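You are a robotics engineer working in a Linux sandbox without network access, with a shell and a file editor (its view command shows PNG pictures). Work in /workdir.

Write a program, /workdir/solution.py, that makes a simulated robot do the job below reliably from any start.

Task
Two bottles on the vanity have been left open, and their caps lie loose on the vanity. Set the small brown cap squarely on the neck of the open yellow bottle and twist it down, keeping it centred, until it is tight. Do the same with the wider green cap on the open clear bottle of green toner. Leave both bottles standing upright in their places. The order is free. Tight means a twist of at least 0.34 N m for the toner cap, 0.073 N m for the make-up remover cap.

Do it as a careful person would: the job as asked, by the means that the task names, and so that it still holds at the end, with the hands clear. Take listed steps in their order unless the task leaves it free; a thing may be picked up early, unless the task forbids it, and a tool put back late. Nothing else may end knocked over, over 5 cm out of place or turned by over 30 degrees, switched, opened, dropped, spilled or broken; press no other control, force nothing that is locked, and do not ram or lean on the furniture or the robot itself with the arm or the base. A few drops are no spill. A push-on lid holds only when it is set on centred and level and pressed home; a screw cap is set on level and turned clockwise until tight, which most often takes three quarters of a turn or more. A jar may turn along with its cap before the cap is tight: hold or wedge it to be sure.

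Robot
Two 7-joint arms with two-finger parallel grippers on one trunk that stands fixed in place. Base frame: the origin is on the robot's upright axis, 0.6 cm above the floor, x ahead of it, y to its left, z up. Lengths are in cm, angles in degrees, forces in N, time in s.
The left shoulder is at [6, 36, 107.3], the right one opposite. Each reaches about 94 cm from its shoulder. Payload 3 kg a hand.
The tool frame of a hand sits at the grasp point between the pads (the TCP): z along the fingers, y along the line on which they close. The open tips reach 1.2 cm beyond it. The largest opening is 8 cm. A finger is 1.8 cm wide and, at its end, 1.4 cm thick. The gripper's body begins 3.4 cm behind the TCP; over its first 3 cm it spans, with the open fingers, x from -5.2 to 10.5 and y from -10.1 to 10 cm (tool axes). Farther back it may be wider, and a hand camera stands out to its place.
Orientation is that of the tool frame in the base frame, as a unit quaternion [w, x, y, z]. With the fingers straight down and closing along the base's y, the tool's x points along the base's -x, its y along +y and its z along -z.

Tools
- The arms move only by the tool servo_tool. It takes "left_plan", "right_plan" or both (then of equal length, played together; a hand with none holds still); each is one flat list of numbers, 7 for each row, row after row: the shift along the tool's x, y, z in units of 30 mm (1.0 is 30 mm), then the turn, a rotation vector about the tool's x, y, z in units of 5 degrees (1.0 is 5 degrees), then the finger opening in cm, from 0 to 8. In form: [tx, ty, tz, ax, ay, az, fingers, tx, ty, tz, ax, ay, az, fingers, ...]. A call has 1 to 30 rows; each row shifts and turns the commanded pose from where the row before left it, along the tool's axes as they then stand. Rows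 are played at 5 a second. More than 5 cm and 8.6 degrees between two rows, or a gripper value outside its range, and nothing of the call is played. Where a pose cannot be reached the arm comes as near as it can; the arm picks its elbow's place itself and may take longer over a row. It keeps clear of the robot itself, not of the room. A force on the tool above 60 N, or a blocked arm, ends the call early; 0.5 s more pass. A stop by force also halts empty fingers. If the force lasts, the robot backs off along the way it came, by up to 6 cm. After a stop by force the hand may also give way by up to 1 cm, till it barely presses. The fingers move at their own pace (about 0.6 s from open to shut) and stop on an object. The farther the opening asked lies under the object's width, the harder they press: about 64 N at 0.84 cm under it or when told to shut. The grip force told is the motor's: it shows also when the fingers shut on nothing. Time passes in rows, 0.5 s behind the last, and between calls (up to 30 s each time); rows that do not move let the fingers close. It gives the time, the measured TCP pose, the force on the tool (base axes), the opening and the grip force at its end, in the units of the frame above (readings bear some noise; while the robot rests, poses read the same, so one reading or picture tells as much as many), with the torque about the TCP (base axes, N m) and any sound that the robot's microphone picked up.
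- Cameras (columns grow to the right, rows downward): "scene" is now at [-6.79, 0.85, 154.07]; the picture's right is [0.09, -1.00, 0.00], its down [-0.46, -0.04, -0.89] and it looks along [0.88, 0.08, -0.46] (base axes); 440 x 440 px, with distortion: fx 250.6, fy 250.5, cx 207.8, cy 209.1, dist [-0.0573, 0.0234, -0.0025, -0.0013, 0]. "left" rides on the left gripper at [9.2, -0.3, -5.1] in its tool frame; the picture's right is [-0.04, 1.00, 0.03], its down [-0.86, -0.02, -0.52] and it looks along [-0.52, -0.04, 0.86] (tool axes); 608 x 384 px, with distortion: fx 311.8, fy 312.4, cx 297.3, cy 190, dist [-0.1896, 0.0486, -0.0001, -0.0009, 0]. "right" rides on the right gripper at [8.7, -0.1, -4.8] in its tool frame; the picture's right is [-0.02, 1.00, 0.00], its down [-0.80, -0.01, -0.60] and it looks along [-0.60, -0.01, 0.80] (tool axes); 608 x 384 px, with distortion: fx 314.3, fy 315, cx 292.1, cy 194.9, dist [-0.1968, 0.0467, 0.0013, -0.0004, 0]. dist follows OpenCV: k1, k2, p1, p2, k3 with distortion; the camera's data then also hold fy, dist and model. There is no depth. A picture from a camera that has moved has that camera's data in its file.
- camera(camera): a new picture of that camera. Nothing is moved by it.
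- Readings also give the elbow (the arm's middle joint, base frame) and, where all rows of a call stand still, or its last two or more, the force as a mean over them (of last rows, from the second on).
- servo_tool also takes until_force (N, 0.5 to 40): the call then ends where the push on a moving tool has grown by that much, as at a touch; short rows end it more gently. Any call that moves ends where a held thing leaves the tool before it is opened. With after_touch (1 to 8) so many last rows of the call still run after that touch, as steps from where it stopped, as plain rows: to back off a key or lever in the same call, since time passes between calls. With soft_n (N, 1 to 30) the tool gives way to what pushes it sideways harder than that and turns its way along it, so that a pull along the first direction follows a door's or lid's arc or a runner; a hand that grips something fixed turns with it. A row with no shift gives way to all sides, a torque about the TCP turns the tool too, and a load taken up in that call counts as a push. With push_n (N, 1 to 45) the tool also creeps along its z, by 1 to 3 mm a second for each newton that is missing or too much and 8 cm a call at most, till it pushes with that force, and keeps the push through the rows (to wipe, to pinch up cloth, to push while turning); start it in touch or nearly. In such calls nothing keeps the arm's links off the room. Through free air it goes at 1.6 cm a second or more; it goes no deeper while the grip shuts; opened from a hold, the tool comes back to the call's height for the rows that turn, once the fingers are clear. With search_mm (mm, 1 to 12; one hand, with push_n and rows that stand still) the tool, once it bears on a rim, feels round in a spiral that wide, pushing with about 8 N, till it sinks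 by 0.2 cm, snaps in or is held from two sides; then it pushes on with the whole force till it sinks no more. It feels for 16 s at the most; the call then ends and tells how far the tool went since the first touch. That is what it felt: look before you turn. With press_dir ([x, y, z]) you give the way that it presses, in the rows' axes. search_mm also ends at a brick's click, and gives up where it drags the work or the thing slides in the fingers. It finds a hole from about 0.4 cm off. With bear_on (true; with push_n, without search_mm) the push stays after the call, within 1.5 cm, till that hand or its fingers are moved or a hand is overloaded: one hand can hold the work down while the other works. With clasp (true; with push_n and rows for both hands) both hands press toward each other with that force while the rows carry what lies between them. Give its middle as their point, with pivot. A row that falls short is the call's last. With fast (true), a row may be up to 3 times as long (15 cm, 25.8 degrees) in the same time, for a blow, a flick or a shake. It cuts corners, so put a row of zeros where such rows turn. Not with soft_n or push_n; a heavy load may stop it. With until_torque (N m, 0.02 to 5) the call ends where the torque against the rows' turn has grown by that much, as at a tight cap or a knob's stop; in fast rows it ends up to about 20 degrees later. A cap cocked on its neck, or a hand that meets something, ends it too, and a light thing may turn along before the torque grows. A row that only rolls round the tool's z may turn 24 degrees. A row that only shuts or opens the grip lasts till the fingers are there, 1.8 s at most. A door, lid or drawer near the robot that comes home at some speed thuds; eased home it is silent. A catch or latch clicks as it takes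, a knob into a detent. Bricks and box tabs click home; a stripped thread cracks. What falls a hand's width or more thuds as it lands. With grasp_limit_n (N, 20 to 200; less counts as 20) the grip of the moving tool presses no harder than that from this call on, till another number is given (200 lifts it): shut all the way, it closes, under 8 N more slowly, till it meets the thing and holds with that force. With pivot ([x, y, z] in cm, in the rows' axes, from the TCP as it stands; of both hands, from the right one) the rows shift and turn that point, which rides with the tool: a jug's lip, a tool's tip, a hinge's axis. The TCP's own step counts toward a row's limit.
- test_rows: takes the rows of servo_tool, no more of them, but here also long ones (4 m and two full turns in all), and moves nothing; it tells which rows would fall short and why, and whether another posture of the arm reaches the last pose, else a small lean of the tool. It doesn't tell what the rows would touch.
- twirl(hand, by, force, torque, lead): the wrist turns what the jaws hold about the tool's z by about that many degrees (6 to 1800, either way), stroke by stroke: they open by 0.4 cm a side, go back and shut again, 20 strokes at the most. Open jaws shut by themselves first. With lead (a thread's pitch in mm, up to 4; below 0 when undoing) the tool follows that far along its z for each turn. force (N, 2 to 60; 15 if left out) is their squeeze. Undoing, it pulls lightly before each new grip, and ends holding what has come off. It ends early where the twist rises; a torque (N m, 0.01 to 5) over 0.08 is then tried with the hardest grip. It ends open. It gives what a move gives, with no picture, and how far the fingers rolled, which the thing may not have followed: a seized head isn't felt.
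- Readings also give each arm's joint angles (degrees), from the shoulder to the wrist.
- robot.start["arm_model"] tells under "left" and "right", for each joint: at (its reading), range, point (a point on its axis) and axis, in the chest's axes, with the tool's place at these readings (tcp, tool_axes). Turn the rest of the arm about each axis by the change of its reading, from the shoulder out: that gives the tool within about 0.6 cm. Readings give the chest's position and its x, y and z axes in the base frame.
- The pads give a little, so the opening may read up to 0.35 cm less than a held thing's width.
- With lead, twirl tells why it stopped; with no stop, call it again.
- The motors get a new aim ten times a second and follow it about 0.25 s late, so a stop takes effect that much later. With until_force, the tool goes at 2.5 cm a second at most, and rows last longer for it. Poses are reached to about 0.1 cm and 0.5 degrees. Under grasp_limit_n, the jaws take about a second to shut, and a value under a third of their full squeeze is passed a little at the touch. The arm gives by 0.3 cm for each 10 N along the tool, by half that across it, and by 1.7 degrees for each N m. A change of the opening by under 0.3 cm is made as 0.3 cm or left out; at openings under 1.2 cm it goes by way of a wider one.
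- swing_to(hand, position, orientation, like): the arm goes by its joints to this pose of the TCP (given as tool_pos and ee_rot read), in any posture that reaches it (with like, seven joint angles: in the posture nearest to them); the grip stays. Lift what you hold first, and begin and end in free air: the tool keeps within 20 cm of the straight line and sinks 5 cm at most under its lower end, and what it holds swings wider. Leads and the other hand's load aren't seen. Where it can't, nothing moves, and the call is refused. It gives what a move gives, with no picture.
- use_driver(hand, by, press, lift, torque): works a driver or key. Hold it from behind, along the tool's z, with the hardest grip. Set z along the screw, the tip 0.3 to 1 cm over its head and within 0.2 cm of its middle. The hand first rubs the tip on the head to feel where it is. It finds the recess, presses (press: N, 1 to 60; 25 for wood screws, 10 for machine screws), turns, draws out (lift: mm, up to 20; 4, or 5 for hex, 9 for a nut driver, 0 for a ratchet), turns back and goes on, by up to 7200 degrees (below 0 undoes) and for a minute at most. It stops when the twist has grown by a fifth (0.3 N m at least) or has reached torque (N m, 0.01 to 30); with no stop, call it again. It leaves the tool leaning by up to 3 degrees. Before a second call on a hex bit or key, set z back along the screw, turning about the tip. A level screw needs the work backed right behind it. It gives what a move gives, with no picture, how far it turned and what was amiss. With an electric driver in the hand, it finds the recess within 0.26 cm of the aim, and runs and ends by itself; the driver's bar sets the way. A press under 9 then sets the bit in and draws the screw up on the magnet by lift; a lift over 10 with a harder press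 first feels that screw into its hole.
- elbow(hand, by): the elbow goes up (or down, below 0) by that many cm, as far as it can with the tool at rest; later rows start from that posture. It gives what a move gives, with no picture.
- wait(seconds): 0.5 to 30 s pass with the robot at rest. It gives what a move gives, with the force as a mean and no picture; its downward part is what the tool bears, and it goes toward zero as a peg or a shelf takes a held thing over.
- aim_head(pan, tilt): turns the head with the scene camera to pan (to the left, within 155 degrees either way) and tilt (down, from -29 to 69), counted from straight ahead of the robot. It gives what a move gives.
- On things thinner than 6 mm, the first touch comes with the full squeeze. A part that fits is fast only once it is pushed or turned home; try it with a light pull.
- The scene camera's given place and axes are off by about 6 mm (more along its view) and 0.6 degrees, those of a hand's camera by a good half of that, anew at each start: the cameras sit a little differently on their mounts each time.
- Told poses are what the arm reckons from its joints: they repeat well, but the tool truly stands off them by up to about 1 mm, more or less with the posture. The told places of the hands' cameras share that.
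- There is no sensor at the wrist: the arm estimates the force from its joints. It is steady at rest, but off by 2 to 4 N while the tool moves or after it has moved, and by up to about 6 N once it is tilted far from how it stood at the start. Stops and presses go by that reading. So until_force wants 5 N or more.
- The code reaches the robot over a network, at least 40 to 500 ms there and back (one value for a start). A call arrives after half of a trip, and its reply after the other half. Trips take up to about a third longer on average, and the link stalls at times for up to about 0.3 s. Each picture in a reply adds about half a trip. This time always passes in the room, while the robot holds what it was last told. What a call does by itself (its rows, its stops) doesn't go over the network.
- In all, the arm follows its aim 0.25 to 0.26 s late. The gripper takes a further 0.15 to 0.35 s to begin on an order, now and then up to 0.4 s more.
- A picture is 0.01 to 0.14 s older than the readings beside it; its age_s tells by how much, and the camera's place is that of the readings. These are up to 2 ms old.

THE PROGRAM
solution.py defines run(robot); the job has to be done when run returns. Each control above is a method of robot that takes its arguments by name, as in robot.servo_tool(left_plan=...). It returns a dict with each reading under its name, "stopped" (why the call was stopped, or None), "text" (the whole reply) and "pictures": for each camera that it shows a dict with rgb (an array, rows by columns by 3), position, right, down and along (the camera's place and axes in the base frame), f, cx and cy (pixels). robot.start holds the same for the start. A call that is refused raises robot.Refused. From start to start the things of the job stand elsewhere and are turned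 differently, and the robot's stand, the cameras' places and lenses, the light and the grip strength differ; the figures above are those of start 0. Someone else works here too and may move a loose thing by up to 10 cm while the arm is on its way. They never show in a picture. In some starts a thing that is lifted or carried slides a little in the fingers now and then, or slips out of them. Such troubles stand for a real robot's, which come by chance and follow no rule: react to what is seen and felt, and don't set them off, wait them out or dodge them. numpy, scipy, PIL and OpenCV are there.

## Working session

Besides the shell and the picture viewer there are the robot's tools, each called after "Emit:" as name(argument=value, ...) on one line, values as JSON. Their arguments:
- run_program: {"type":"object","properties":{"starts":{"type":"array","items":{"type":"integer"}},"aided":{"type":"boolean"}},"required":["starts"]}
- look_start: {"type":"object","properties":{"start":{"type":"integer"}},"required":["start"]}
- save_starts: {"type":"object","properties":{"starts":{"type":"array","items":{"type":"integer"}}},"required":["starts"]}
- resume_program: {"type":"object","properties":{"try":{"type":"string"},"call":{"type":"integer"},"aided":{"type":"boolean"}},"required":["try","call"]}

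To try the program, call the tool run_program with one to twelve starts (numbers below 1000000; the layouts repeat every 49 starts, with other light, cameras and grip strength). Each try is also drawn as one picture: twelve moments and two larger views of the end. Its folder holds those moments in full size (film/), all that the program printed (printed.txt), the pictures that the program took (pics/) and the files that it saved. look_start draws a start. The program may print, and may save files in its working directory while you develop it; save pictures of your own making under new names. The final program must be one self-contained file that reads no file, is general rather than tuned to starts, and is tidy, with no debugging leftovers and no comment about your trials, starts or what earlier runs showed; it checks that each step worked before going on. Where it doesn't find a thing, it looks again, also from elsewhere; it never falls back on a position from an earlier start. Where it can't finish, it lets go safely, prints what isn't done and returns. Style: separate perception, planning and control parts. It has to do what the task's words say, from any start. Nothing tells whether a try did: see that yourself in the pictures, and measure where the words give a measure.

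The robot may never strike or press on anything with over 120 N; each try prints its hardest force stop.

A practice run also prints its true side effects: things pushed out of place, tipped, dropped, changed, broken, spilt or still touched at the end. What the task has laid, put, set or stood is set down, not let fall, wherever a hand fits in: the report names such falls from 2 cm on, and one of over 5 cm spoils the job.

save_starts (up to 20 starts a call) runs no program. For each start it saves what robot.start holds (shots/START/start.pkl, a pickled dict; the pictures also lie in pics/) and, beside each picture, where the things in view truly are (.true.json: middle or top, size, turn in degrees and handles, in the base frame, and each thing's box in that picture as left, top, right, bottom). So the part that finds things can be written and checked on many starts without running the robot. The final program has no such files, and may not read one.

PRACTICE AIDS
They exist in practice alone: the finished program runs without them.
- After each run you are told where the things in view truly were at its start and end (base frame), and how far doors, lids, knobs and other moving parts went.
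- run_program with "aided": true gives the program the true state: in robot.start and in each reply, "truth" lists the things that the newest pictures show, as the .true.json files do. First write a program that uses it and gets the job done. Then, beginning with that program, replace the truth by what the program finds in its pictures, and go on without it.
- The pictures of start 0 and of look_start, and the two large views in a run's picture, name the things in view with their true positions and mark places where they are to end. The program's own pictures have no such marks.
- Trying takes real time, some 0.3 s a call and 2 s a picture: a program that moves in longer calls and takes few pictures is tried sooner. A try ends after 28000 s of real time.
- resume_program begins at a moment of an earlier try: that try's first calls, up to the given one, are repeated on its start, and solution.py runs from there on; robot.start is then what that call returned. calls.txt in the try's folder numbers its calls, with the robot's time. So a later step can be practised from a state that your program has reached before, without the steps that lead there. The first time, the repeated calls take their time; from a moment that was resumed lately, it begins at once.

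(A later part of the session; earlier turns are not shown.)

View /workdir/dev/a.png

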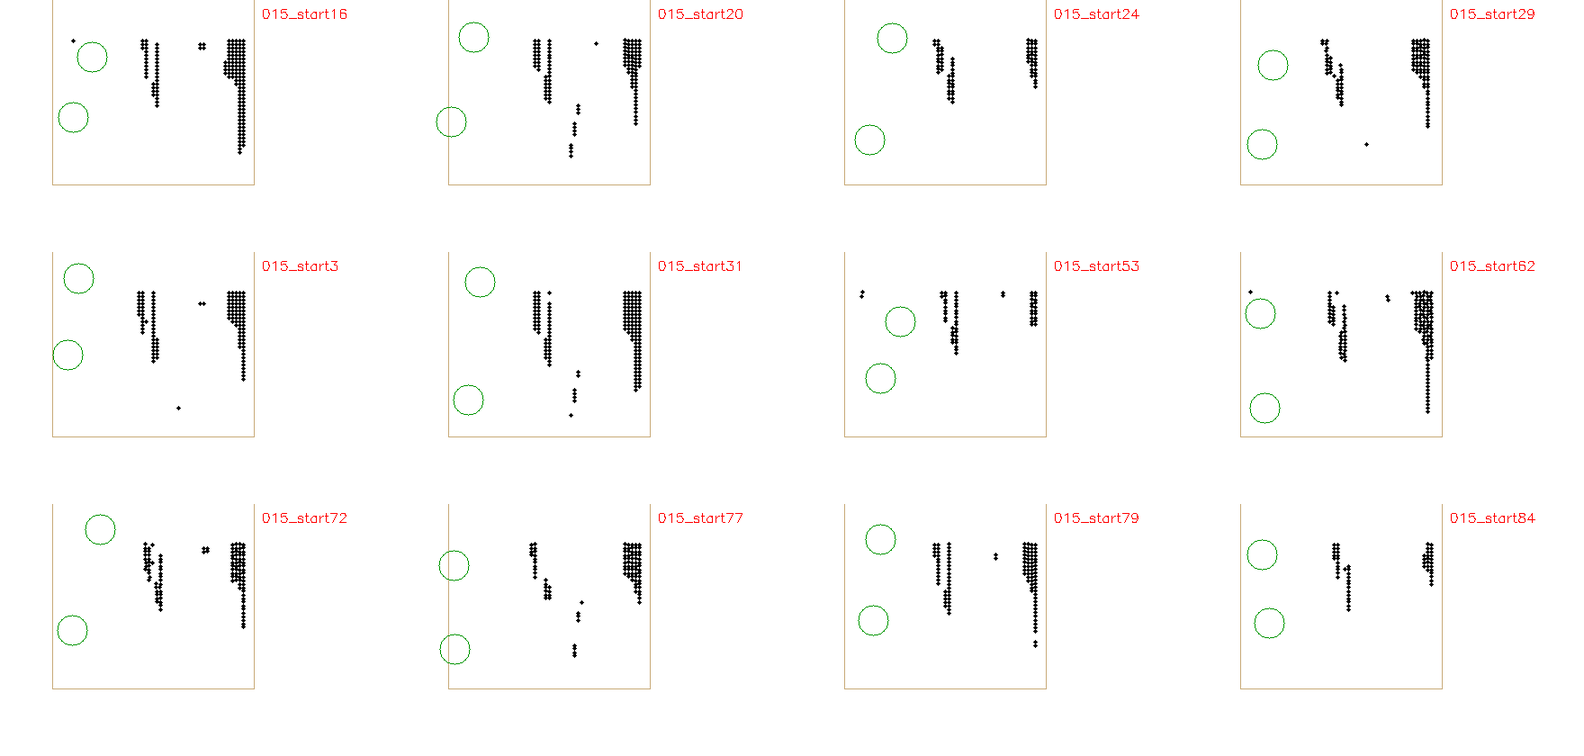

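```bash
cd /workdir; ls; ls dev src; wc -l src/*; cat src/a_head.py
```

```text
dev
pics
runs
shots
solution.py
src
start0
dev:
a.png
b.png
base.py
build.sh
cam.py
data.py
ed.py
harness.py
kin.py
lg.py
m_left.png
m_right.png
m_scene.png
mont.py
moved.py
proto.py
replay.py
see.py
slips.py
sum.py
t1.py
t2.py
t3.py
t4.py
t5.py
t6.py
t7.py
t8.py
t9.py
tr.py
x_floor.py

src:
a_head.py
b_see.py
c_plan.py
d_ctl.py
  163 src/a_head.py
  337 src/b_see.py
  265 src/c_plan.py
  463 src/d_ctl.py
 1228 total
"""Screws the loose caps onto the toner bottle and the make-up remover bottle.

The bottles stand too far back to be capped from above, so the left hand brings each one to
the bare strip of counter before the mat and holds it there, while the right hand sets the cap
on and twists it tight. The left hand then returns the bottle to its place.

Lengths are in cm, angles in degrees, forces in N; all poses are in the robot's base frame.
"""
from dataclasses import dataclass, field, replace
from itertools import product

import cv2
import numpy as np
from scipy.ndimage import map_coordinates
from scipy.spatial.transform import Rotation

UP = np.array([0.0, 0.0, 1.0])
MAT_HALF_WIDTH = 14.0
MAT_THICKNESS = 0.25


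class Trouble(Exception):
    """A step did not work."""


class DeadEnd(Trouble):
    """A step did not work, and trying it again would not help."""


# ======================================================================================
# Geometry and the things of the job
# ======================================================================================

def unit(v):
    return v / np.maximum(np.linalg.norm(v, axis=-1, keepdims=True), 1e-9)


def ramp(x, low, high):
    return np.clip((x - low) / (high - low), 0.0, 1.0)


def direction(heading):
    return np.array([np.cos(np.radians(heading)), np.sin(np.radians(heading)), 0.0])


def at_height(point, z):
    return np.array([point[0], point[1], z])


def flat_distance(a, b):
    return np.linalg.norm((a - b)[..., :2], axis=-1)


def attitude(heading, dip=90.0):
    """Tool axes with the fingers dipping below the level toward a heading, the camera below them."""
    turn = Rotation.from_euler("ZY", [heading, dip - 90.0], degrees=True)
    return turn.as_matrix() @ np.diag([-1.0, 1.0, -1.0])


def grid(low, high, step):
    """Points that fill a box, indexed along its three sides."""
    ticks = [np.linspace(a, b, int(round((b - a) / step)) + 1) for a, b in zip(low, high)]
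    return np.stack(np.meshgrid(*ticks, indexing="ij"), axis=-1)


@dataclass(frozen=True)
class Part:
    """A convex, evenly coloured body of revolution, given as (height, radius) pairs."""
    colour: str
    profile: tuple
    blur: float = 1.0       # how uncertain its outline is, against that of an opaque part
    speck: float = 0.0      # narrower patches of its colour are something else, like the mat's dots


@dataclass(frozen=True)
class Shape:
    name: str
    radius: float
    height: float
    parts: tuple            # the most conspicuous part comes first
    telltale: int           # the part whose outline identifies the shape ...
    proof: float            # ... and the share of that outline that has to be seen


YELLOW_BODY = Part("yellow", ((0.0, 2.03), (0.3, 2.17), (10.0, 2.17), (10.8, 2.14), (12.1, 1.9), (13.5, 1.18)))
YELLOW_NECK = Part("yellow", ((13.6, 0.82), (14.45, 0.82), (15.15, 0.66)))
YELLOW_MOUTH = Part("grey", ((15.2, 0.61),))
TONER_LIQUID = Part("green", ((0.25, 1.93), (5.7, 1.93)), blur=5.0)
TONER_RING = Part("green line", ((13.63, 1.95), (13.87, 1.98)))
TONER_RING_AND_CAP = Part("green line", ((13.63, 1.95), (17.0, 1.99), (17.2, 1.8)))
GREEN_SHELL = Part("green", ((0.0, 1.99), (2.8, 1.99), (3.0, 1.8)))
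BROWN_SHELL = Part("brown", ((0.0, 1.23), (2.28, 1.23), (2.4, 1.12)), speck=0.7)

GREEN_CAP = Shape("green cap", 2.0, 3.0, (GREEN_SHELL,), 0, 0.72)
BROWN_CAP = Shape("brown cap", 1.25, 2.4, (BROWN_SHELL,), 0, 0.62)
REMOVER = Shape("yellow bottle", 2.2, 15.2, (YELLOW_BODY, YELLOW_NECK, YELLOW_MOUTH), 0, 0.5)
TONER = Shape("toner bottle", 2.15, 16.8, (TONER_LIQUID, TONER_RING), 1, 0.4)
CAPPED_REMOVER = replace(REMOVER, height=16.4, parts=(YELLOW_BODY,))
CAPPED_TONER = replace(TONER, height=17.3, parts=(TONER_LIQUID, TONER_RING_AND_CAP))
SHAPES = (GREEN_CAP, REMOVER, TONER, BROWN_CAP)


@dataclass(frozen=True)
class Task:
    bottle: Shape
    cap: Shape
    capped: Shape
    waist: float            # height at which the bottle is gripped, just under its shoulder
    seat: float             # how far the cap sinks over the mouth before the thread bears it
    torque: float           # N m; well over what counts as tight, since the reading is coarse


TASKS = (Task(TONER, GREEN_CAP, CAPPED_TONER, waist=11.4, seat=2.3, torque=0.55),
         Task(REMOVER, BROWN_CAP, CAPPED_REMOVER, waist=10.0, seat=1.0, torque=0.25))


@dataclass(frozen=True)
class Thing:
    """A shape in the room: the middle of its underside, and the level part of its axis."""
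    shape: Shape
    foot: np.ndarray
    lean: np.ndarray = field(default_factory=lambda: np.zeros(2))

    @property
    def axes(self):
        return Rotation.from_rotvec([-self.lean[1], self.lean[0], 0.0]).as_matrix()

    @property
    def tilt(self):
        return np.degrees(np.linalg.norm(self.lean))

    def point(self, height):
        return self.foot + self.axes[:, 2] * height


@dataclass(frozen=True)
class Bench:
    """The vanity's frame: from the middle of the mat's front edge inward, to the left and up."""
    origin: np.ndarray
    yaw: float

    @property
    def axes(self):
        return np.array([direction(self.yaw), direction(self.yaw + 90), UP])

    def to_base(self, points):
        return self.origin + np.asarray(points, float) @ self.axes

    def from_base(self, points):
        return (points - self.origin) @ self.axes.T

    def surface(self, points):
        """The points of the counter or the mat that lie under the given ones."""
        local = self.from_base(points)
        local[..., 2] = MAT_THICKNESS * ((local[..., 0] > 0) & (abs(local[..., 1]) < MAT_HALF_WIDTH))
        return self.to_base(local)

    def levelled(self, things):
        """The same frame at the height that things standing on it show."""
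        rises = [thing.foot[2] - self.surface(thing.foot)[2] for thing in things]
        return replace(self, origin=self.origin + np.median(rises or [0.0]) * UP)
```

```bash
cd /workdir; cat src/b_see.py
```

```text
# ======================================================================================
# Perception
# ======================================================================================

def colour_cast(rgb):
    """Log red/green and blue/green of the commonest bright colour, which in this room is white."""
    pixels = cv2.blur(rgb, (3, 3))[::3, ::3].reshape(-1, 3) + 1.0
    pixels = pixels[pixels.max(axis=1) < 250]
    pixels = pixels[pixels.sum(axis=1) >= np.median(pixels.sum(axis=1))]
    chroma = np.log(pixels[:, [0, 2]] / pixels[:, [1]])
    counts, edges, _ = np.histogram2d(*chroma.T, 100, [[-0.5, 0.5]] * 2)
    peak = np.unravel_index(cv2.GaussianBlur(counts, (0, 0), 1.5).argmax(), counts.shape)
    return edges[list(peak)] + 0.005


def sample(image, pixels):
    return map_coordinates(image, [pixels[..., 1], pixels[..., 0]], order=1, mode="nearest")


class View:
    """One white-balanced picture with its camera model."""

    def __init__(self, camera, picture, cast):
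        self.camera = camera
        self.position = np.array(picture["position"], float)
        axes = np.array([picture["right"], picture["down"], picture["along"]], float)
        left, _, right = np.linalg.svd(axes)
        self.axes = left @ right
        self.focal = np.array([picture["f"], picture.get("fy", picture["f"])])
        self.centre = np.array([picture["cx"], picture["cy"]])
        self.distortion = np.array(picture.get("dist", np.zeros(5)), float)
        rgb = (picture["rgb"] + 1.0) / np.exp([cast[0], 0.0, cast[1]])
        self.rgb = (rgb / np.percentile(rgb[..., 1], 75)).astype(np.float32)
        self.masks = {}

    def project(self, points, mount):
        """Pixels of points; mount corrects the camera's place and turn, in its own axes."""
        local = (points - self.position) @ self.axes.T
        local = local + mount[:3] + np.cross(mount[3:], local)
        depth = np.maximum(local[..., 2], 1e-3)
        x, y = np.clip(local[..., 0] / depth, -3, 3), np.clip(local[..., 1] / depth, -3, 3)
        k1, k2, p1, p2, k3 = self.distortion
        r2 = x * x + y * y
        radial = 1 + r2 * (k1 + r2 * (k2 + r2 * k3))
        column = x * radial + 2 * p1 * x * y + p2 * (r2 + 2 * x * x)
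        row = y * radial + p1 * (r2 + 2 * y * y) + 2 * p2 * x * y
        return np.stack([column, row], axis=-1) * self.focal + self.centre

    def shows(self, pixels):
        size = np.array(self.rgb.shape[1::-1])
        return np.all((pixels > 3) & (pixels < size - 4), axis=-1)

    def mask(self, colour):
        """How much each pixel looks like the named colour, from 0 to 1."""
        if colour not in self.masks:
            rgb = cv2.GaussianBlur(self.rgb, (0, 0), 2.5 if colour == "tan" else 0.9)
            level = rgb[..., 1]
            red, blue = np.log(rgb[..., 0] / level), np.log(rgb[..., 2] / level)
            if colour == "green":
                mask = ramp(-red, 0.06, 0.18) * ramp(-blue, -0.04, 0.03)
            elif colour == "green line":
                darker = cv2.morphologyEx(level, cv2.MORPH_BLACKHAT, np.ones((7, 7)))
                mask = np.maximum(self.mask("green"), ramp(darker, 0.04, 0.2) * ramp(-red, 0.0, 0.05))
            elif colour == "yellow":
                mask = ramp(-blue, 0.33, 0.6) * ramp(abs(red - 0.12), 0.3, 0.2)
            elif colour == "grey":
                mask = ramp(-blue, 0.5, 0.2)
            elif colour == "brown":
                mask = ramp(level, 0.58, 0.44) * ramp(red - blue, 0.1, 0.22) * ramp(red, 0.55, 0.42)
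                mask *= ramp(red, 0.0, 0.06)
            elif colour == "tan":
                mask = ramp(red - blue, 0.08, 0.17) * ramp(red - blue, 0.6, 0.45)
            else:
                mask = ramp(np.hypot(red, blue), 0.12, 0.07) * ramp(level, 0.5, 0.65)
            self.masks[colour] = mask
        return self.masks[colour]

    def solid_mask(self, colour, speck):
        """The colour's mask without specks narrower than so many pixels."""
        size = 2 * int(min(speck, 40) / 2) + 1
        if (colour, size) not in self.masks:
            disc = cv2.getStructuringElement(cv2.MORPH_ELLIPSE, (size, size))
            self.masks[colour, size] = cv2.morphologyEx(self.mask(colour), cv2.MORPH_OPEN, disc)
        return self.masks[colour, size]


def surface_points(part):
    angles = np.linspace(0, 2 * np.pi, 72, endpoint=False)
    return np.array([(r * np.cos(a), r * np.sin(a), h) for h, r in part.profile for a in angles])


def outline(points, pixels, count=64):
    """Evenly spaced points on the silhouette of a convex body, and its outward normals there."""
    loop = cv2.convexHull(pixels.astype(np.float32), returnPoints=False)[:, 0]
    loop = np.append(loop, loop[0])
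    sides = np.diff(pixels[loop], axis=0)
    along = np.append(0, np.cumsum(np.linalg.norm(sides, axis=1)))
    marks = (np.arange(count) + 0.5) / count * along[-1]
    tangents = unit(sides[np.maximum(np.searchsorted(along, marks) - 1, 0)])
    rim = np.stack([np.interp(marks, along, points[loop, i]) for i in range(3)], axis=1)
    return rim, tangents[:, ::-1] * [1, -1]


def nearest_edges(view, mask, pixels, normals, reach):
    """Where the masked colour ends along each normal, and whether it does so within reach pixels."""
    step, side = 0.5, 3
    offsets = np.arange(-reach - side * step, reach + (side + 0.5) * step, step)
    tangents = normals[:, ::-1] * [1, -1]
    probes = (pixels[:, None, None] + normals[:, None, None] * offsets[:, None, None]
              + tangents[:, None, None] * np.array([-1.0, 0.0, 1.0])[:, None])
    rgb = np.stack([sample(view.rgb[..., i], probes).mean(axis=2) for i in range(3)], axis=-1)
    inside = sample(mask, probes).mean(axis=2)
    slope = np.linalg.norm(np.gradient(cv2.GaussianBlur(rgb, (5, 1), 1.0), axis=1), axis=-1)
    drop = np.maximum(inside[:, :-2 * side] - inside[:, 2 * side:], 0)
    score = slope[:, side:-side] * np.sqrt(drop) * (1 - 0.4 * (offsets[side:-side] / reach) ** 2)
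    rows, best = np.arange(len(pixels))[:, None], score.argmax(axis=1)[:, None]
    window = best + side + np.arange(-2, 3)
    weights = slope[rows, window] ** 4 + 1e-12
    shift = (weights * offsets[window]).sum(axis=1) / weights.sum(axis=1)
    return pixels + normals * shift[:, None], drop[rows, best][:, 0] > 0.2


class Vision:
    """Finds things by colour and fits their outlines over several views.

    The fits also refine how the hand cameras sit on their mounts and how large the things are.
    """
    CAMERAS = ("left", "right")
    NAMES = tuple(shape.name for shape in SHAPES)

    def __init__(self):
        mount = [0.25, 0.25, 0.35] + [np.radians(0.35)] * 3
        spread = np.array(mount * len(self.CAMERAS) + [0.02, 0.02] * len(self.NAMES))
        self.state = np.zeros(len(spread))
        self.information = np.diag(spread ** -2.0)
        self.casts = {camera: [] for camera in self.CAMERAS}

    def view(self, camera, picture):
        self.casts[camera].append(colour_cast(picture["rgb"]))
        return View(camera, picture, np.median(self.casts[camera], axis=0))

    def project(self, view, points):
        return view.project(points, self.state[self._mount_slots(view)])

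    def top(self, thing):
        """The middle of a cap's top, or of a bottle's mouth."""
        return thing.point(thing.shape.height * (1 + self.state[self._size_slots(thing.shape)[1]]))

    def find(self, shape, views, feet, witnesses):
        """Searches a grid of feet for the shape, which so many views must show. Else None."""
        spread = (1.0, 1.0, 0.1 + np.ptp(feet[0, 0, :, 2]))
        best, best_support = None, shape.proof
        for candidate in self._candidates(shape, feet.reshape(-1, 3), views):
            (thing,), (support,) = self._fit([candidate], views, spread)
            if np.sort(support)[-witnesses:].mean() > best_support:
                best, best_support = thing, np.sort(support)[-witnesses:].mean()
        return best

    def measure(self, guess, views, spread, lean=0.0, learn=True):
        """The exact pose of a thing expected at guess, or None if no view shows it there.

        spread and lean tell how far its foot and its axis may be off.
        """
        (thing,), (support,) = self._fit([guess], views, spread, lean)
        if support.max() < 0.65 * guess.shape.proof:
            return None
        witnesses = [view for view, share in zip(views, support) if share > 0.5 * guess.shape.proof]
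        return self._fit([guess], witnesses, spread, lean, begin=[thing], learn=learn)[0][0]

    def calibrate(self, things, views):
        """Fits things that have been found, and the camera's mount, all at once."""
        return self._fit(things, views, (1.0, 1.0, 1.0), learn=True)[0]

    def find_bench(self, views):
        """The vanity's frame; its height comes from the first thing that is found on it. Else None."""
        space = grid([46, -30, 78], [96, 30, 94], 1.0)
        for shape in (GREEN_CAP, REMOVER):
            thing = self.find(shape, views, space, witnesses=2)
            bench = thing and self.find_mat(views, at_height(space.mean(axis=(0, 1, 2)), thing.foot[2]))
            if bench:
                return bench
        return None

    def find_mat(self, views, centre):
        """The front edge of the tan mat, on the level of centre and within 30 cm of it. Else None."""
        patch = grid([-3, -17, 0], [8, 17, 0], 0.5)[:, :, 0]
        on_mat = (patch[..., 0] > 0) & (abs(patch[..., 1]) < MAT_HALF_WIDTH)
        pattern = np.where(on_mat, 1 / on_mat.sum(), -1 / (~on_mat).sum()).astype(np.float32)
        area = grid([-30, -45, 0], [20, 45, 0], 0.5)[:, :, 0]
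        best, best_score = None, 0.55
        for yaw in range(-20, 21):
            frame = Bench(centre, yaw)
            tan = self._cover("tan", frame.to_base(area), views).mean(axis=0).filled(0)
            scores = cv2.matchTemplate(tan.astype(np.float32), pattern, cv2.TM_CCORR)
            if scores.max() > best_score:
                corner = area[np.unravel_index(scores.argmax(), scores.shape)]
                best, best_score = Bench(frame.to_base(corner - patch[0, 0]), yaw), scores.max()
        return best

    def find_clutter(self, views, bench, things):
        """Points of the mat and the front strip on which something other than the things lies."""
        area = grid([-7, -32, 0], [20, 20, 0], 0.5).reshape(-1, 3)
        points = bench.to_base(area)
        inward = np.minimum(area[:, 0], MAT_HALF_WIDTH - abs(area[:, 1]))
        tan, white = (self._cover(colour, points, views).max(axis=0).filled(1) for colour in ("tan", "white"))
        covered = ((inward > 1) & (tan < 0.6)) | ((area[:, 0] < -1) & (white < 0.4))
        for thing in things:
            covered &= flat_distance(points, thing.foot) > thing.shape.radius + 1
        return points[covered]

    def rim_drop(self, cap, view):
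        """How much lower than expected the rim of a cap between the fingers is. None if none shows."""
        heights = np.arange(1.3, -2.5, -0.025)
        pixels = self._face(cap, view, heights, span=30)
        levels = np.log(sample(view.rgb.mean(axis=2), pixels).mean(axis=1))
        steps = levels[6:] - levels[:-6]
        if steps.max() < 0.12:
            return None
        first = np.argmax(steps >= 0.12)
        return -heights[3 + first + steps[first:first + 8].argmax()]

    def stripe(self, bottle, view):
        """The bottle's colour up the side that faces the camera, millimetre by millimetre."""
        pixels = self._face(bottle, view, np.arange(3.5, 9.5, 0.1), span=45)
        return sample(view.mask(bottle.shape.parts[0].colour), pixels).mean(axis=1)

    @staticmethod
    def slide(before, after):
        """How far down a bottle has slid between two of its stripes."""
        misfits = [abs(after[:len(after) - n] - before[n:]).mean() + 0.002 * n for n in range(30)]
        return 0.1 * np.argmin(misfits)

    def _mount_slots(self, view):
        return 6 * self.CAMERAS.index(view.camera) + np.arange(6)

    def _size_slots(self, shape):
        return 6 * len(self.CAMERAS) + 2 * self.NAMES.index(shape.name) + np.arange(2)

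    def _face(self, thing, view, heights, span):
        """Pixels on the side of a thing that faces the camera, one row for each height."""
        toward = view.position - thing.foot
        facing = np.degrees(np.arctan2(toward[1], toward[0]))
        around = np.array([direction(facing + angle) for angle in np.linspace(-span, span, 19)])
        return self.project(view, thing.foot + around * thing.shape.radius + heights[:, None, None] * UP)

    def _cover(self, colour, points, views):
        """A colour's mask at the points, view by view; masked where a view doesn't show them."""
        pixels = [self.project(view, points) for view in views]
        return np.ma.array([sample(view.mask(colour), at) for view, at in zip(views, pixels)],
                           mask=[~view.shows(at) for view, at in zip(views, pixels)])

    def _candidates(self, shape, feet, views, count=5):
        """The distinct feet at which the views best show the shape's colour, and none around it."""
        part, r = shape.parts[0], shape.radius
        low, high = part.profile[0][0], part.profile[-1][0]
        levels = low + (high - low) * np.array([0.12, 0.5, 0.88])
        inside = [(side * 0.5 * r, 0, h) for h in levels for side in (-1, 1)]
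        outside = [(side * (r + 0.8), 0, h) for h in levels[::2] for side in (-1, 1)]
        outside += [(0, r + 0.6, low - 0.6), (0, -r - 0.6, high + 0.6)]
        total, seen = np.zeros(len(feet)), np.zeros(len(feet))
        for view in views:
            toward = unit((view.position - feet) * [1, 1, 0])
            frames = np.stack([np.cross(toward, UP), toward, np.broadcast_to(UP, feet.shape)], axis=1)
            pixels = self.project(view, feet[:, None] + np.array(inside + outside) @ frames)
            within, around = np.split(sample(view.mask(part.colour), pixels), [len(inside)], axis=1)
            shown = view.shows(pixels[:, :len(inside)]).mean(axis=1) > 0.6
            total += shown * (within.mean(axis=1) - around.mean(axis=1))
            seen += shown
        scores = total / (seen + 0.5)
        for _ in range(count):
            if scores.max() < 0.15:
                return
            foot = feet[scores.argmax()]
            scores[np.linalg.norm(feet - foot, axis=1) < 2 * r] = 0
            yield Thing(shape, foot)

    @staticmethod
    def _pixels(view, shape, points, values):
        mount, (wider, taller), foot, lean = np.split(values, [6, 8, 11])
        scaled = points * [1 + wider, 1 + wider, 1 + taller]
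        return view.project(foot + scaled @ Thing(shape, foot, lean).axes.T, mount)

    def _match(self, view, shape, part, values, reach):
        """Compares a part's outline with the edges within reach (cm) of it.

        Returns the weighted Jacobian, the weighted misses and the share of the outline that fits.
        """
        points = surface_points(part)
        pixels = self._pixels(view, shape, points, values)
        if view.shows(pixels).mean() < 0.2:
            return np.zeros((0, len(values))), np.zeros(0), 0.0
        scale = view.focal[0] / np.linalg.norm(values[8:11] + points.mean(axis=0) - view.position)
        span = max(2.5, round(reach * scale))
        rim, normals = outline(points, pixels)
        pixels = self._pixels(view, shape, rim, values)
        edges, found = nearest_edges(view, view.solid_mask(part.colour, part.speck * scale), pixels, normals, span)
        found &= view.shows(pixels)
        misses = ((edges - pixels) * normals).sum(axis=1)
        jacobian = np.stack([((self._pixels(view, shape, rim, values + nudge) - pixels) * normals).sum(axis=1)
                             for nudge in 1e-5 * np.eye(len(values))], axis=1) / 1e-5
        weights = found / np.sqrt(1 + (4 * misses / span) ** 2) / part.blur / (0.7 + 0.04 * scale)
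        fitting = found & (abs(misses) < 0.5 + 0.06 * scale)
        return jacobian * weights[:, None], misses * weights, fitting.mean()

    def _fit(self, things, views, spread, lean=0.0, begin=None, learn=False):
        """Moves the things till their outlines match the views, by robust least squares.

        Returns them and, for each thing and view, the share of its outline that the view confirms.
        """
        def stacked(poses):
            return np.concatenate([self.state] + [np.append(t.foot, t.lean) for t in poses])

        shared = len(self.state)
        prior, values = stacked(things), stacked(begin or things)
        freedom = np.tile([*spread] + [np.radians(lean) + 1e-4] * 2, len(things))
        stiffness = np.diag(np.append(np.zeros(shared), freedom ** -2.0))
        stiffness[:shared, :shared] = self.information
        support = np.zeros((len(things), len(views)))
        for reach in (0.2, 0.12, 0.12) if begin else (1.1, 0.8, 0.5, 0.3, 0.2, 0.12, 0.12):
            normal, gradient = stiffness.copy(), stiffness @ (prior - values)
            for (i, thing), (j, view) in product(enumerate(things), enumerate(views)):
                slots = np.concatenate([self._mount_slots(view), self._size_slots(thing.shape),
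                                        shared + 5 * i + np.arange(5)])
                for k, part in enumerate(thing.shape.parts):
                    jacobian, misses, share = self._match(view, thing.shape, part, values[slots], reach)
                    normal[np.ix_(slots, slots)] += jacobian.T @ jacobian
                    gradient[slots] += jacobian.T @ misses
                    if k == thing.shape.telltale:
                        support[i, j] = share
            values += np.linalg.solve(normal, gradient)
        if learn:
            self.state = values[:shared]
            self.information = np.linalg.inv(np.linalg.inv(normal)[:shared, :shared])
        poses = values[shared:].reshape(-1, 5)
        return [Thing(t.shape, pose[:3], pose[3:]) for t, pose in zip(things, poses)], support
```

```bash
cd /workdir; cat src/c_plan.py
```

```text
# ======================================================================================
# Planning
# ======================================================================================

RIGHT_SHOULDER = np.array([6.0, -36.0, 107.3])
RIGHT_REACH = 74.5          # from the shoulder to a point 21 cm behind the TCP
STRIP = -3.6                # where things are stood on the bare strip before the mat, in the bench's frame
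LIFT = 2.6                  # bottles are carried low, but over the things that lie flat
OVER_CAPS = 3.5             # a lift that clears everything but the bottles
OVER_BOTTLES = 25.0         # height over the counter at which the right hand clears all
LEFT_OVER_BOTTLES = 30.0    # the same for the left hand, whose camera hangs under it
STAND_OFF = 7.0             # from here the left hand looks at a bottle and goes straight in
BOTTLE_OPENING = 5.5
GRIP_HEIGHT = 1.7           # of the TCP over a cap's rim, so that the tips just clear the counter
TWIST_HEADING = 145.0       # strokes from here keep the right fingers beside the left hand
STROKE = 60.0

# Where the right hand looks from: (position, heading, dip), first in the base frame, then the bench's.
FIRST_LOOKS = (((55, 0, 122), 0, 90), ((60, -14, 122), 60, 90), ((50, 6, 121), -20, 80),
               ((48, -12, 124), 20, 80), ((58, -25, 124), 45, 80))
SURVEY_LOOKS = (((-5, 6, 28), -20, 90), ((-10, -11, 28), 40, 65), ((6, -11, 28), 100, 85))
SEARCH_LOOKS = (((-1, -6, 27), 60, 90), ((0, -2, 27), 0, 90), *SURVEY_LOOKS,
                ((0, -18, 27), 20, 90), ((2, -2, 27), 140, 90), ((-3, 8, 27), 50, 80))
RIGHT_REST = ((-6, -36, 30), 70, 70)


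@dataclass(frozen=True)
class Pose:
    position: np.ndarray
    axes: np.ndarray

    def shifted(self, offset):
        return Pose(self.position + offset, self.axes)

    def at_height(self, z):
        return Pose(at_height(self.position, z), self.axes)

    def backed_off(self, distance):
        """Level, against the way that the fingers point."""
        return self.shifted(-distance * unit(self.axes[:, 2] * [1, 1, 0]))

    def turn_to(self, other):
        """The rotation vector that leads to another pose, in this one's axes."""
        return Rotation.from_matrix(self.axes.T @ other.axes).as_rotvec(degrees=True)

    def toward(self, other, share):
        turn = Rotation.from_rotvec(share * self.turn_to(other), degrees=True).as_matrix()
        return Pose(self.position + share * (other.position - self.position), self.axes @ turn)


LEFT_REST = Pose(np.array([55.0, 34.0, 118.0]), attitude(-65, 10))
LEFT_POSTURE = [0, 0, 0, 130, 110, 70, -130]    # leaves the wrist room for all grips from the side


def cap_opening(shape):
    return 2 * shape.radius + 1.4


def hand_boxes(opening):
    """Low and high corners of boxes round the tips, fingers, body, camera and wrist, in tool axes."""
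    tip, knuckle = opening / 2 + 1.4, opening / 2 + 3.0
    return np.array([[[-0.9, -tip, -1.2], [0.9, tip, 1.2]],
                     [[-1.2, -knuckle, -3.4], [1.2, knuckle, -1.2]],
                     [[-3.2, -10.1, -11.0], [3.2, 10.1, -3.4]],
                     [[-5.2, -2.3, -9.0], [12.0, 2.3, -3.4]],
                     [[-6.0, -6.0, -26.0], [6.0, 6.0, -11.0]]])


def as_balls(points, radius):
    """Obstacles are kept as balls: rows of centre and radius."""
    return np.column_stack([points, np.full(len(points), radius)])


def thing_balls(things):
    balls = [np.zeros((0, 4))]
    for thing in things:
        r = thing.shape.radius
        heights = np.linspace(0.4 * r, thing.shape.height - 0.6 * r, 12)
        balls.append(as_balls(thing.point(heights[:, None]), r))
    return np.concatenate(balls)


def hand_balls(pose):
    local = np.concatenate([grid(low, high, 2.0).reshape(-1, 3) for low, high in hand_boxes(BOTTLE_OPENING)])
    return as_balls(pose.position + local @ pose.axes.T, 0.5)


def clearance(poses, opening, balls):
    """The least distance between the balls and a hand at any of the poses."""
    low, high = hand_boxes(opening).transpose(1, 0, 2)
    local = np.array([(balls[:, :3] - pose.position) @ pose.axes for pose in poses])[:, :, None]
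    distances = np.linalg.norm(local - np.clip(local, low, high), axis=-1).min(axis=2)
    return (distances - balls[:, 3]).min(initial=np.inf)


def way_up(pose):
    return [pose.shifted(rise * UP) for rise in (0, 1.5, 3, 6, 10, 14, 18)]


def way_in(grip):
    return [grip.backed_off(back) for back in np.linspace(0, STAND_OFF, 8)]


def right_reaches(pose):
    return np.linalg.norm(pose.position - 21.0 * pose.axes[:, 2] - RIGHT_SHOULDER) < RIGHT_REACH


class World:
    """What is known of the vanity and the things on it, and the plans that follow from that."""

    def __init__(self, camera_reach):
        self.bench = None
        self.camera_reach = camera_reach    # how far the left camera stands out from the fingers
        self.things = {}                    # by name: the bottles, and the caps while they lie loose
        self.clutter = np.zeros((0, 3))     # points of the counter that something else lies on

    def note(self, thing):
        self.things[thing.shape.name] = thing
        return thing

    def forget(self, shape):
        self.things.pop(shape.name, None)

    def others(self, *shapes):
        return [thing for name, thing in self.things.items() if name not in [shape.name for shape in shapes]]

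    def loose_caps(self):
        return self.others(*(task.bottle for task in TASKS))

    def obstacles(self, shape, left_pose):
        """What the right hand has to keep clear of when it handles a cap."""
        return np.concatenate([thing_balls(self.others(shape)), hand_balls(left_pose)])

    def height(self, above_counter):
        return self.bench.origin[2] + above_counter

    def pose(self, place, heading, dip):
        return Pose(self.bench.to_base(place), attitude(heading, dip))

    def counter_grid(self):
        return self.bench.surface(self.bench.to_base(grid([-9, -35, 0], [28, 30, 0], 0.5)))

    def bare(self, spot, radius):
        return flat_distance(self.clutter, spot).min(initial=np.inf) > radius

    # ---- bottles

    def bottle_grip(self, task, foot, swerve=0.0):
        """The left hand's grip from the side, dipped just enough for its camera to clear the counter.

        At the back of the mat it comes more from the front, to keep a finger off what stands behind.
        """
        heading = np.interp(self.bench.from_base(foot)[0], [11, 16], [-65, -55]) + swerve
        dips = np.radians(np.arange(10, 40, 0.5))
        drops = self.camera_reach * np.cos(dips) - 6.6 * np.sin(dips)
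        dip = np.degrees(dips[np.argmax(drops < task.waist - 0.8)])
        return Pose(foot + task.waist * UP, attitude(np.clip(heading, -90, -50), dip))

    def swerve(self, task, foot, things):
        """By how much the left hand's heading has to avoid the things. None if no heading does."""
        balls = thing_balls(things)
        return next((swerve for swerve in (0, -12, 10, -25)
                     if clearance(way_in(self.bottle_grip(task, foot, swerve)), BOTTLE_OPENING, balls) > 0.3), None)

    def free_spots(self, lefts, things, room):
        """The bare spots along the strip that have so much room, or else the roomiest one."""
        def merit(spot):
            return self.bare(spot, 2.8), min([room] + [flat_distance(thing.foot, spot) for thing in things])

        spots = [self.bench.to_base([STRIP, left, 0]) for left in lefts]
        return [spot for spot in spots if merit(spot) == max(map(merit, spots))]

    def work_spot(self, task):
        """Where a bottle is capped: within the right hand's reach and, if possible, clear of the caps."""
        lefts = [left for left in range(11, -16, -1)
                 if flat_distance(self.bench.to_base([STRIP, left, 0]), RIGHT_SHOULDER) < RIGHT_REACH - 2]
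        bottles = self.others(task.bottle, *(cap.shape for cap in self.loose_caps()))
        spots = self.free_spots(lefts or [-15], bottles, room=13.0)
        foot = self.things[task.bottle.name].foot
        spots.sort(key=lambda spot: min(flat_distance(spot, foot), 1.0))
        return next((spot for spot in spots if not any(self.hinders(cap, task, spot) for cap in self.loose_caps())),
                    spots[0])

    def parking_spot(self, task):
        """A spot at the right end of the strip, out of the way of the work on the other bottle."""
        return self.free_spots(range(-21, -29, -1), self.others(task.bottle), room=12.5)[0]

    def route(self, start, goal, stride=5.0):
        """Short stages from start to goal: straight in or out over the mat, sideways only on the strip."""
        corners = [start, goal]
        (front, _, _), (back, lane, _) = sorted(self.bench.from_base(np.array(corners)).tolist())
        if back - front > 4:
            corners.insert(1, self.bench.to_base([front + 2, lane, 0]))
        stages = [start]
        for a, b in zip(corners, corners[1:]):
            stages.extend(np.linspace(a, b, int(flat_distance(a, b) // stride) + 2)[1:])
        return np.array(stages)

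    def carrying_height(self, shape, route):
        """High enough for a bottle, and the camera that trails it, to pass over the caps."""
        track = np.concatenate([route, route - 6.5 * direction(-65)])
        hurdles = [thing.shape.height for thing in self.others(shape)
                   if flat_distance(track, thing.foot).min() < thing.shape.radius + 3.0]
        if max(hurdles, default=0) > OVER_CAPS:
            raise Trouble(f"the other bottle is in the way of the {shape.name}")
        return self.height(max([LIFT] + [hurdle + 1.2 for hurdle in hurdles]))

    # ---- caps

    def cap_grip(self, cap, balls, dips=(90,), margin=0.5):
        """A grip from above that clears the balls and, if it can, the clutter too. Else None."""
        opening, clutter = cap_opening(cap.shape), as_balls(self.clutter + 0.7 * UP, 0.3)
        best, best_merit = None, -np.inf
        for dip, heading in product(dips, range(-20, 151, 10)):
            grip = Pose(cap.foot + GRIP_HEIGHT * UP, attitude(heading, dip))
            if not right_reaches(grip):
                continue
            room = clearance(way_up(grip), opening, balls)
            merit = (min(room, 3.0) + 2 * min(clearance([grip], opening, clutter), 1.0)
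                     - 0.003 * abs(heading - 90) - 0.3 * (90 - dip))
            if room > margin and merit > best_merit:
                best, best_merit = grip, merit
        return best

    def hinders(self, cap, task, spot):
        """Whether a cap is in the way of a bottle held at the spot or, if it is its own, can't be fetched then."""
        bottle, grip = Thing(task.bottle, spot), self.bottle_grip(task, spot)
        if flat_distance(cap.foot, spot) < cap.shape.radius + 3.5 or self.swerve(task, spot, [cap]) != 0:
            return True
        balls = np.concatenate([thing_balls([bottle] + self.others(task.bottle, cap.shape)), hand_balls(grip)])
        return cap.shape is task.cap and not self.cap_grip(cap, balls, margin=0.9)

    def cap_place(self, cap, task, spot, balls):
        """The right hand's pose for standing a cap on the strip, nearby, where it doesn't hinder. Else None."""
        feet = self.free_spots(range(-26, 9), self.others(cap.shape), room=5.5)
        for foot in sorted(feet, key=lambda foot: flat_distance(foot, cap.foot)):
            placed = Thing(cap.shape, foot)
            if flat_distance(foot, spot) > 10.5 and not self.hinders(placed, task, spot):
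                release = self.cap_grip(placed, balls)
                if release:
                    return release
        return None

    def hop(self, shape, start, goal, balls):
        """The least lift with which the right hand gets a cap from one pose to another."""
        way = [start.toward(goal, share) for share in np.linspace(0, 1, 15)]
        things = self.others(shape)
        flat = all(self.bare(pose.position, shape.radius + 2)
                   and all(flat_distance(pose.position, thing.foot) > 5 for thing in things) for pose in way)
        lift = 1.0 if flat else OVER_CAPS
        room = clearance([pose.shifted(lift * UP) for pose in way], 2 * shape.radius, balls)
        return lift if room > 0.4 else OVER_BOTTLES

    def ascent(self, shape, grip, balls):
        """Where a cap is raised: as near the mat's middle as the hand gets, away from the counter's edge."""
        best = low = grip.shifted(OVER_CAPS * UP)
        middle = Pose(at_height(self.bench.to_base([5, -3, 0]), low.position[2]), low.axes)
        for share in np.linspace(0.1, 1, 10):
            pose = low.toward(middle, share)
            if not all(map(right_reaches, way_up(pose))) or clearance(way_up(pose), 2 * shape.radius, balls) < 0.7:
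                break
            best = pose
        return best
```

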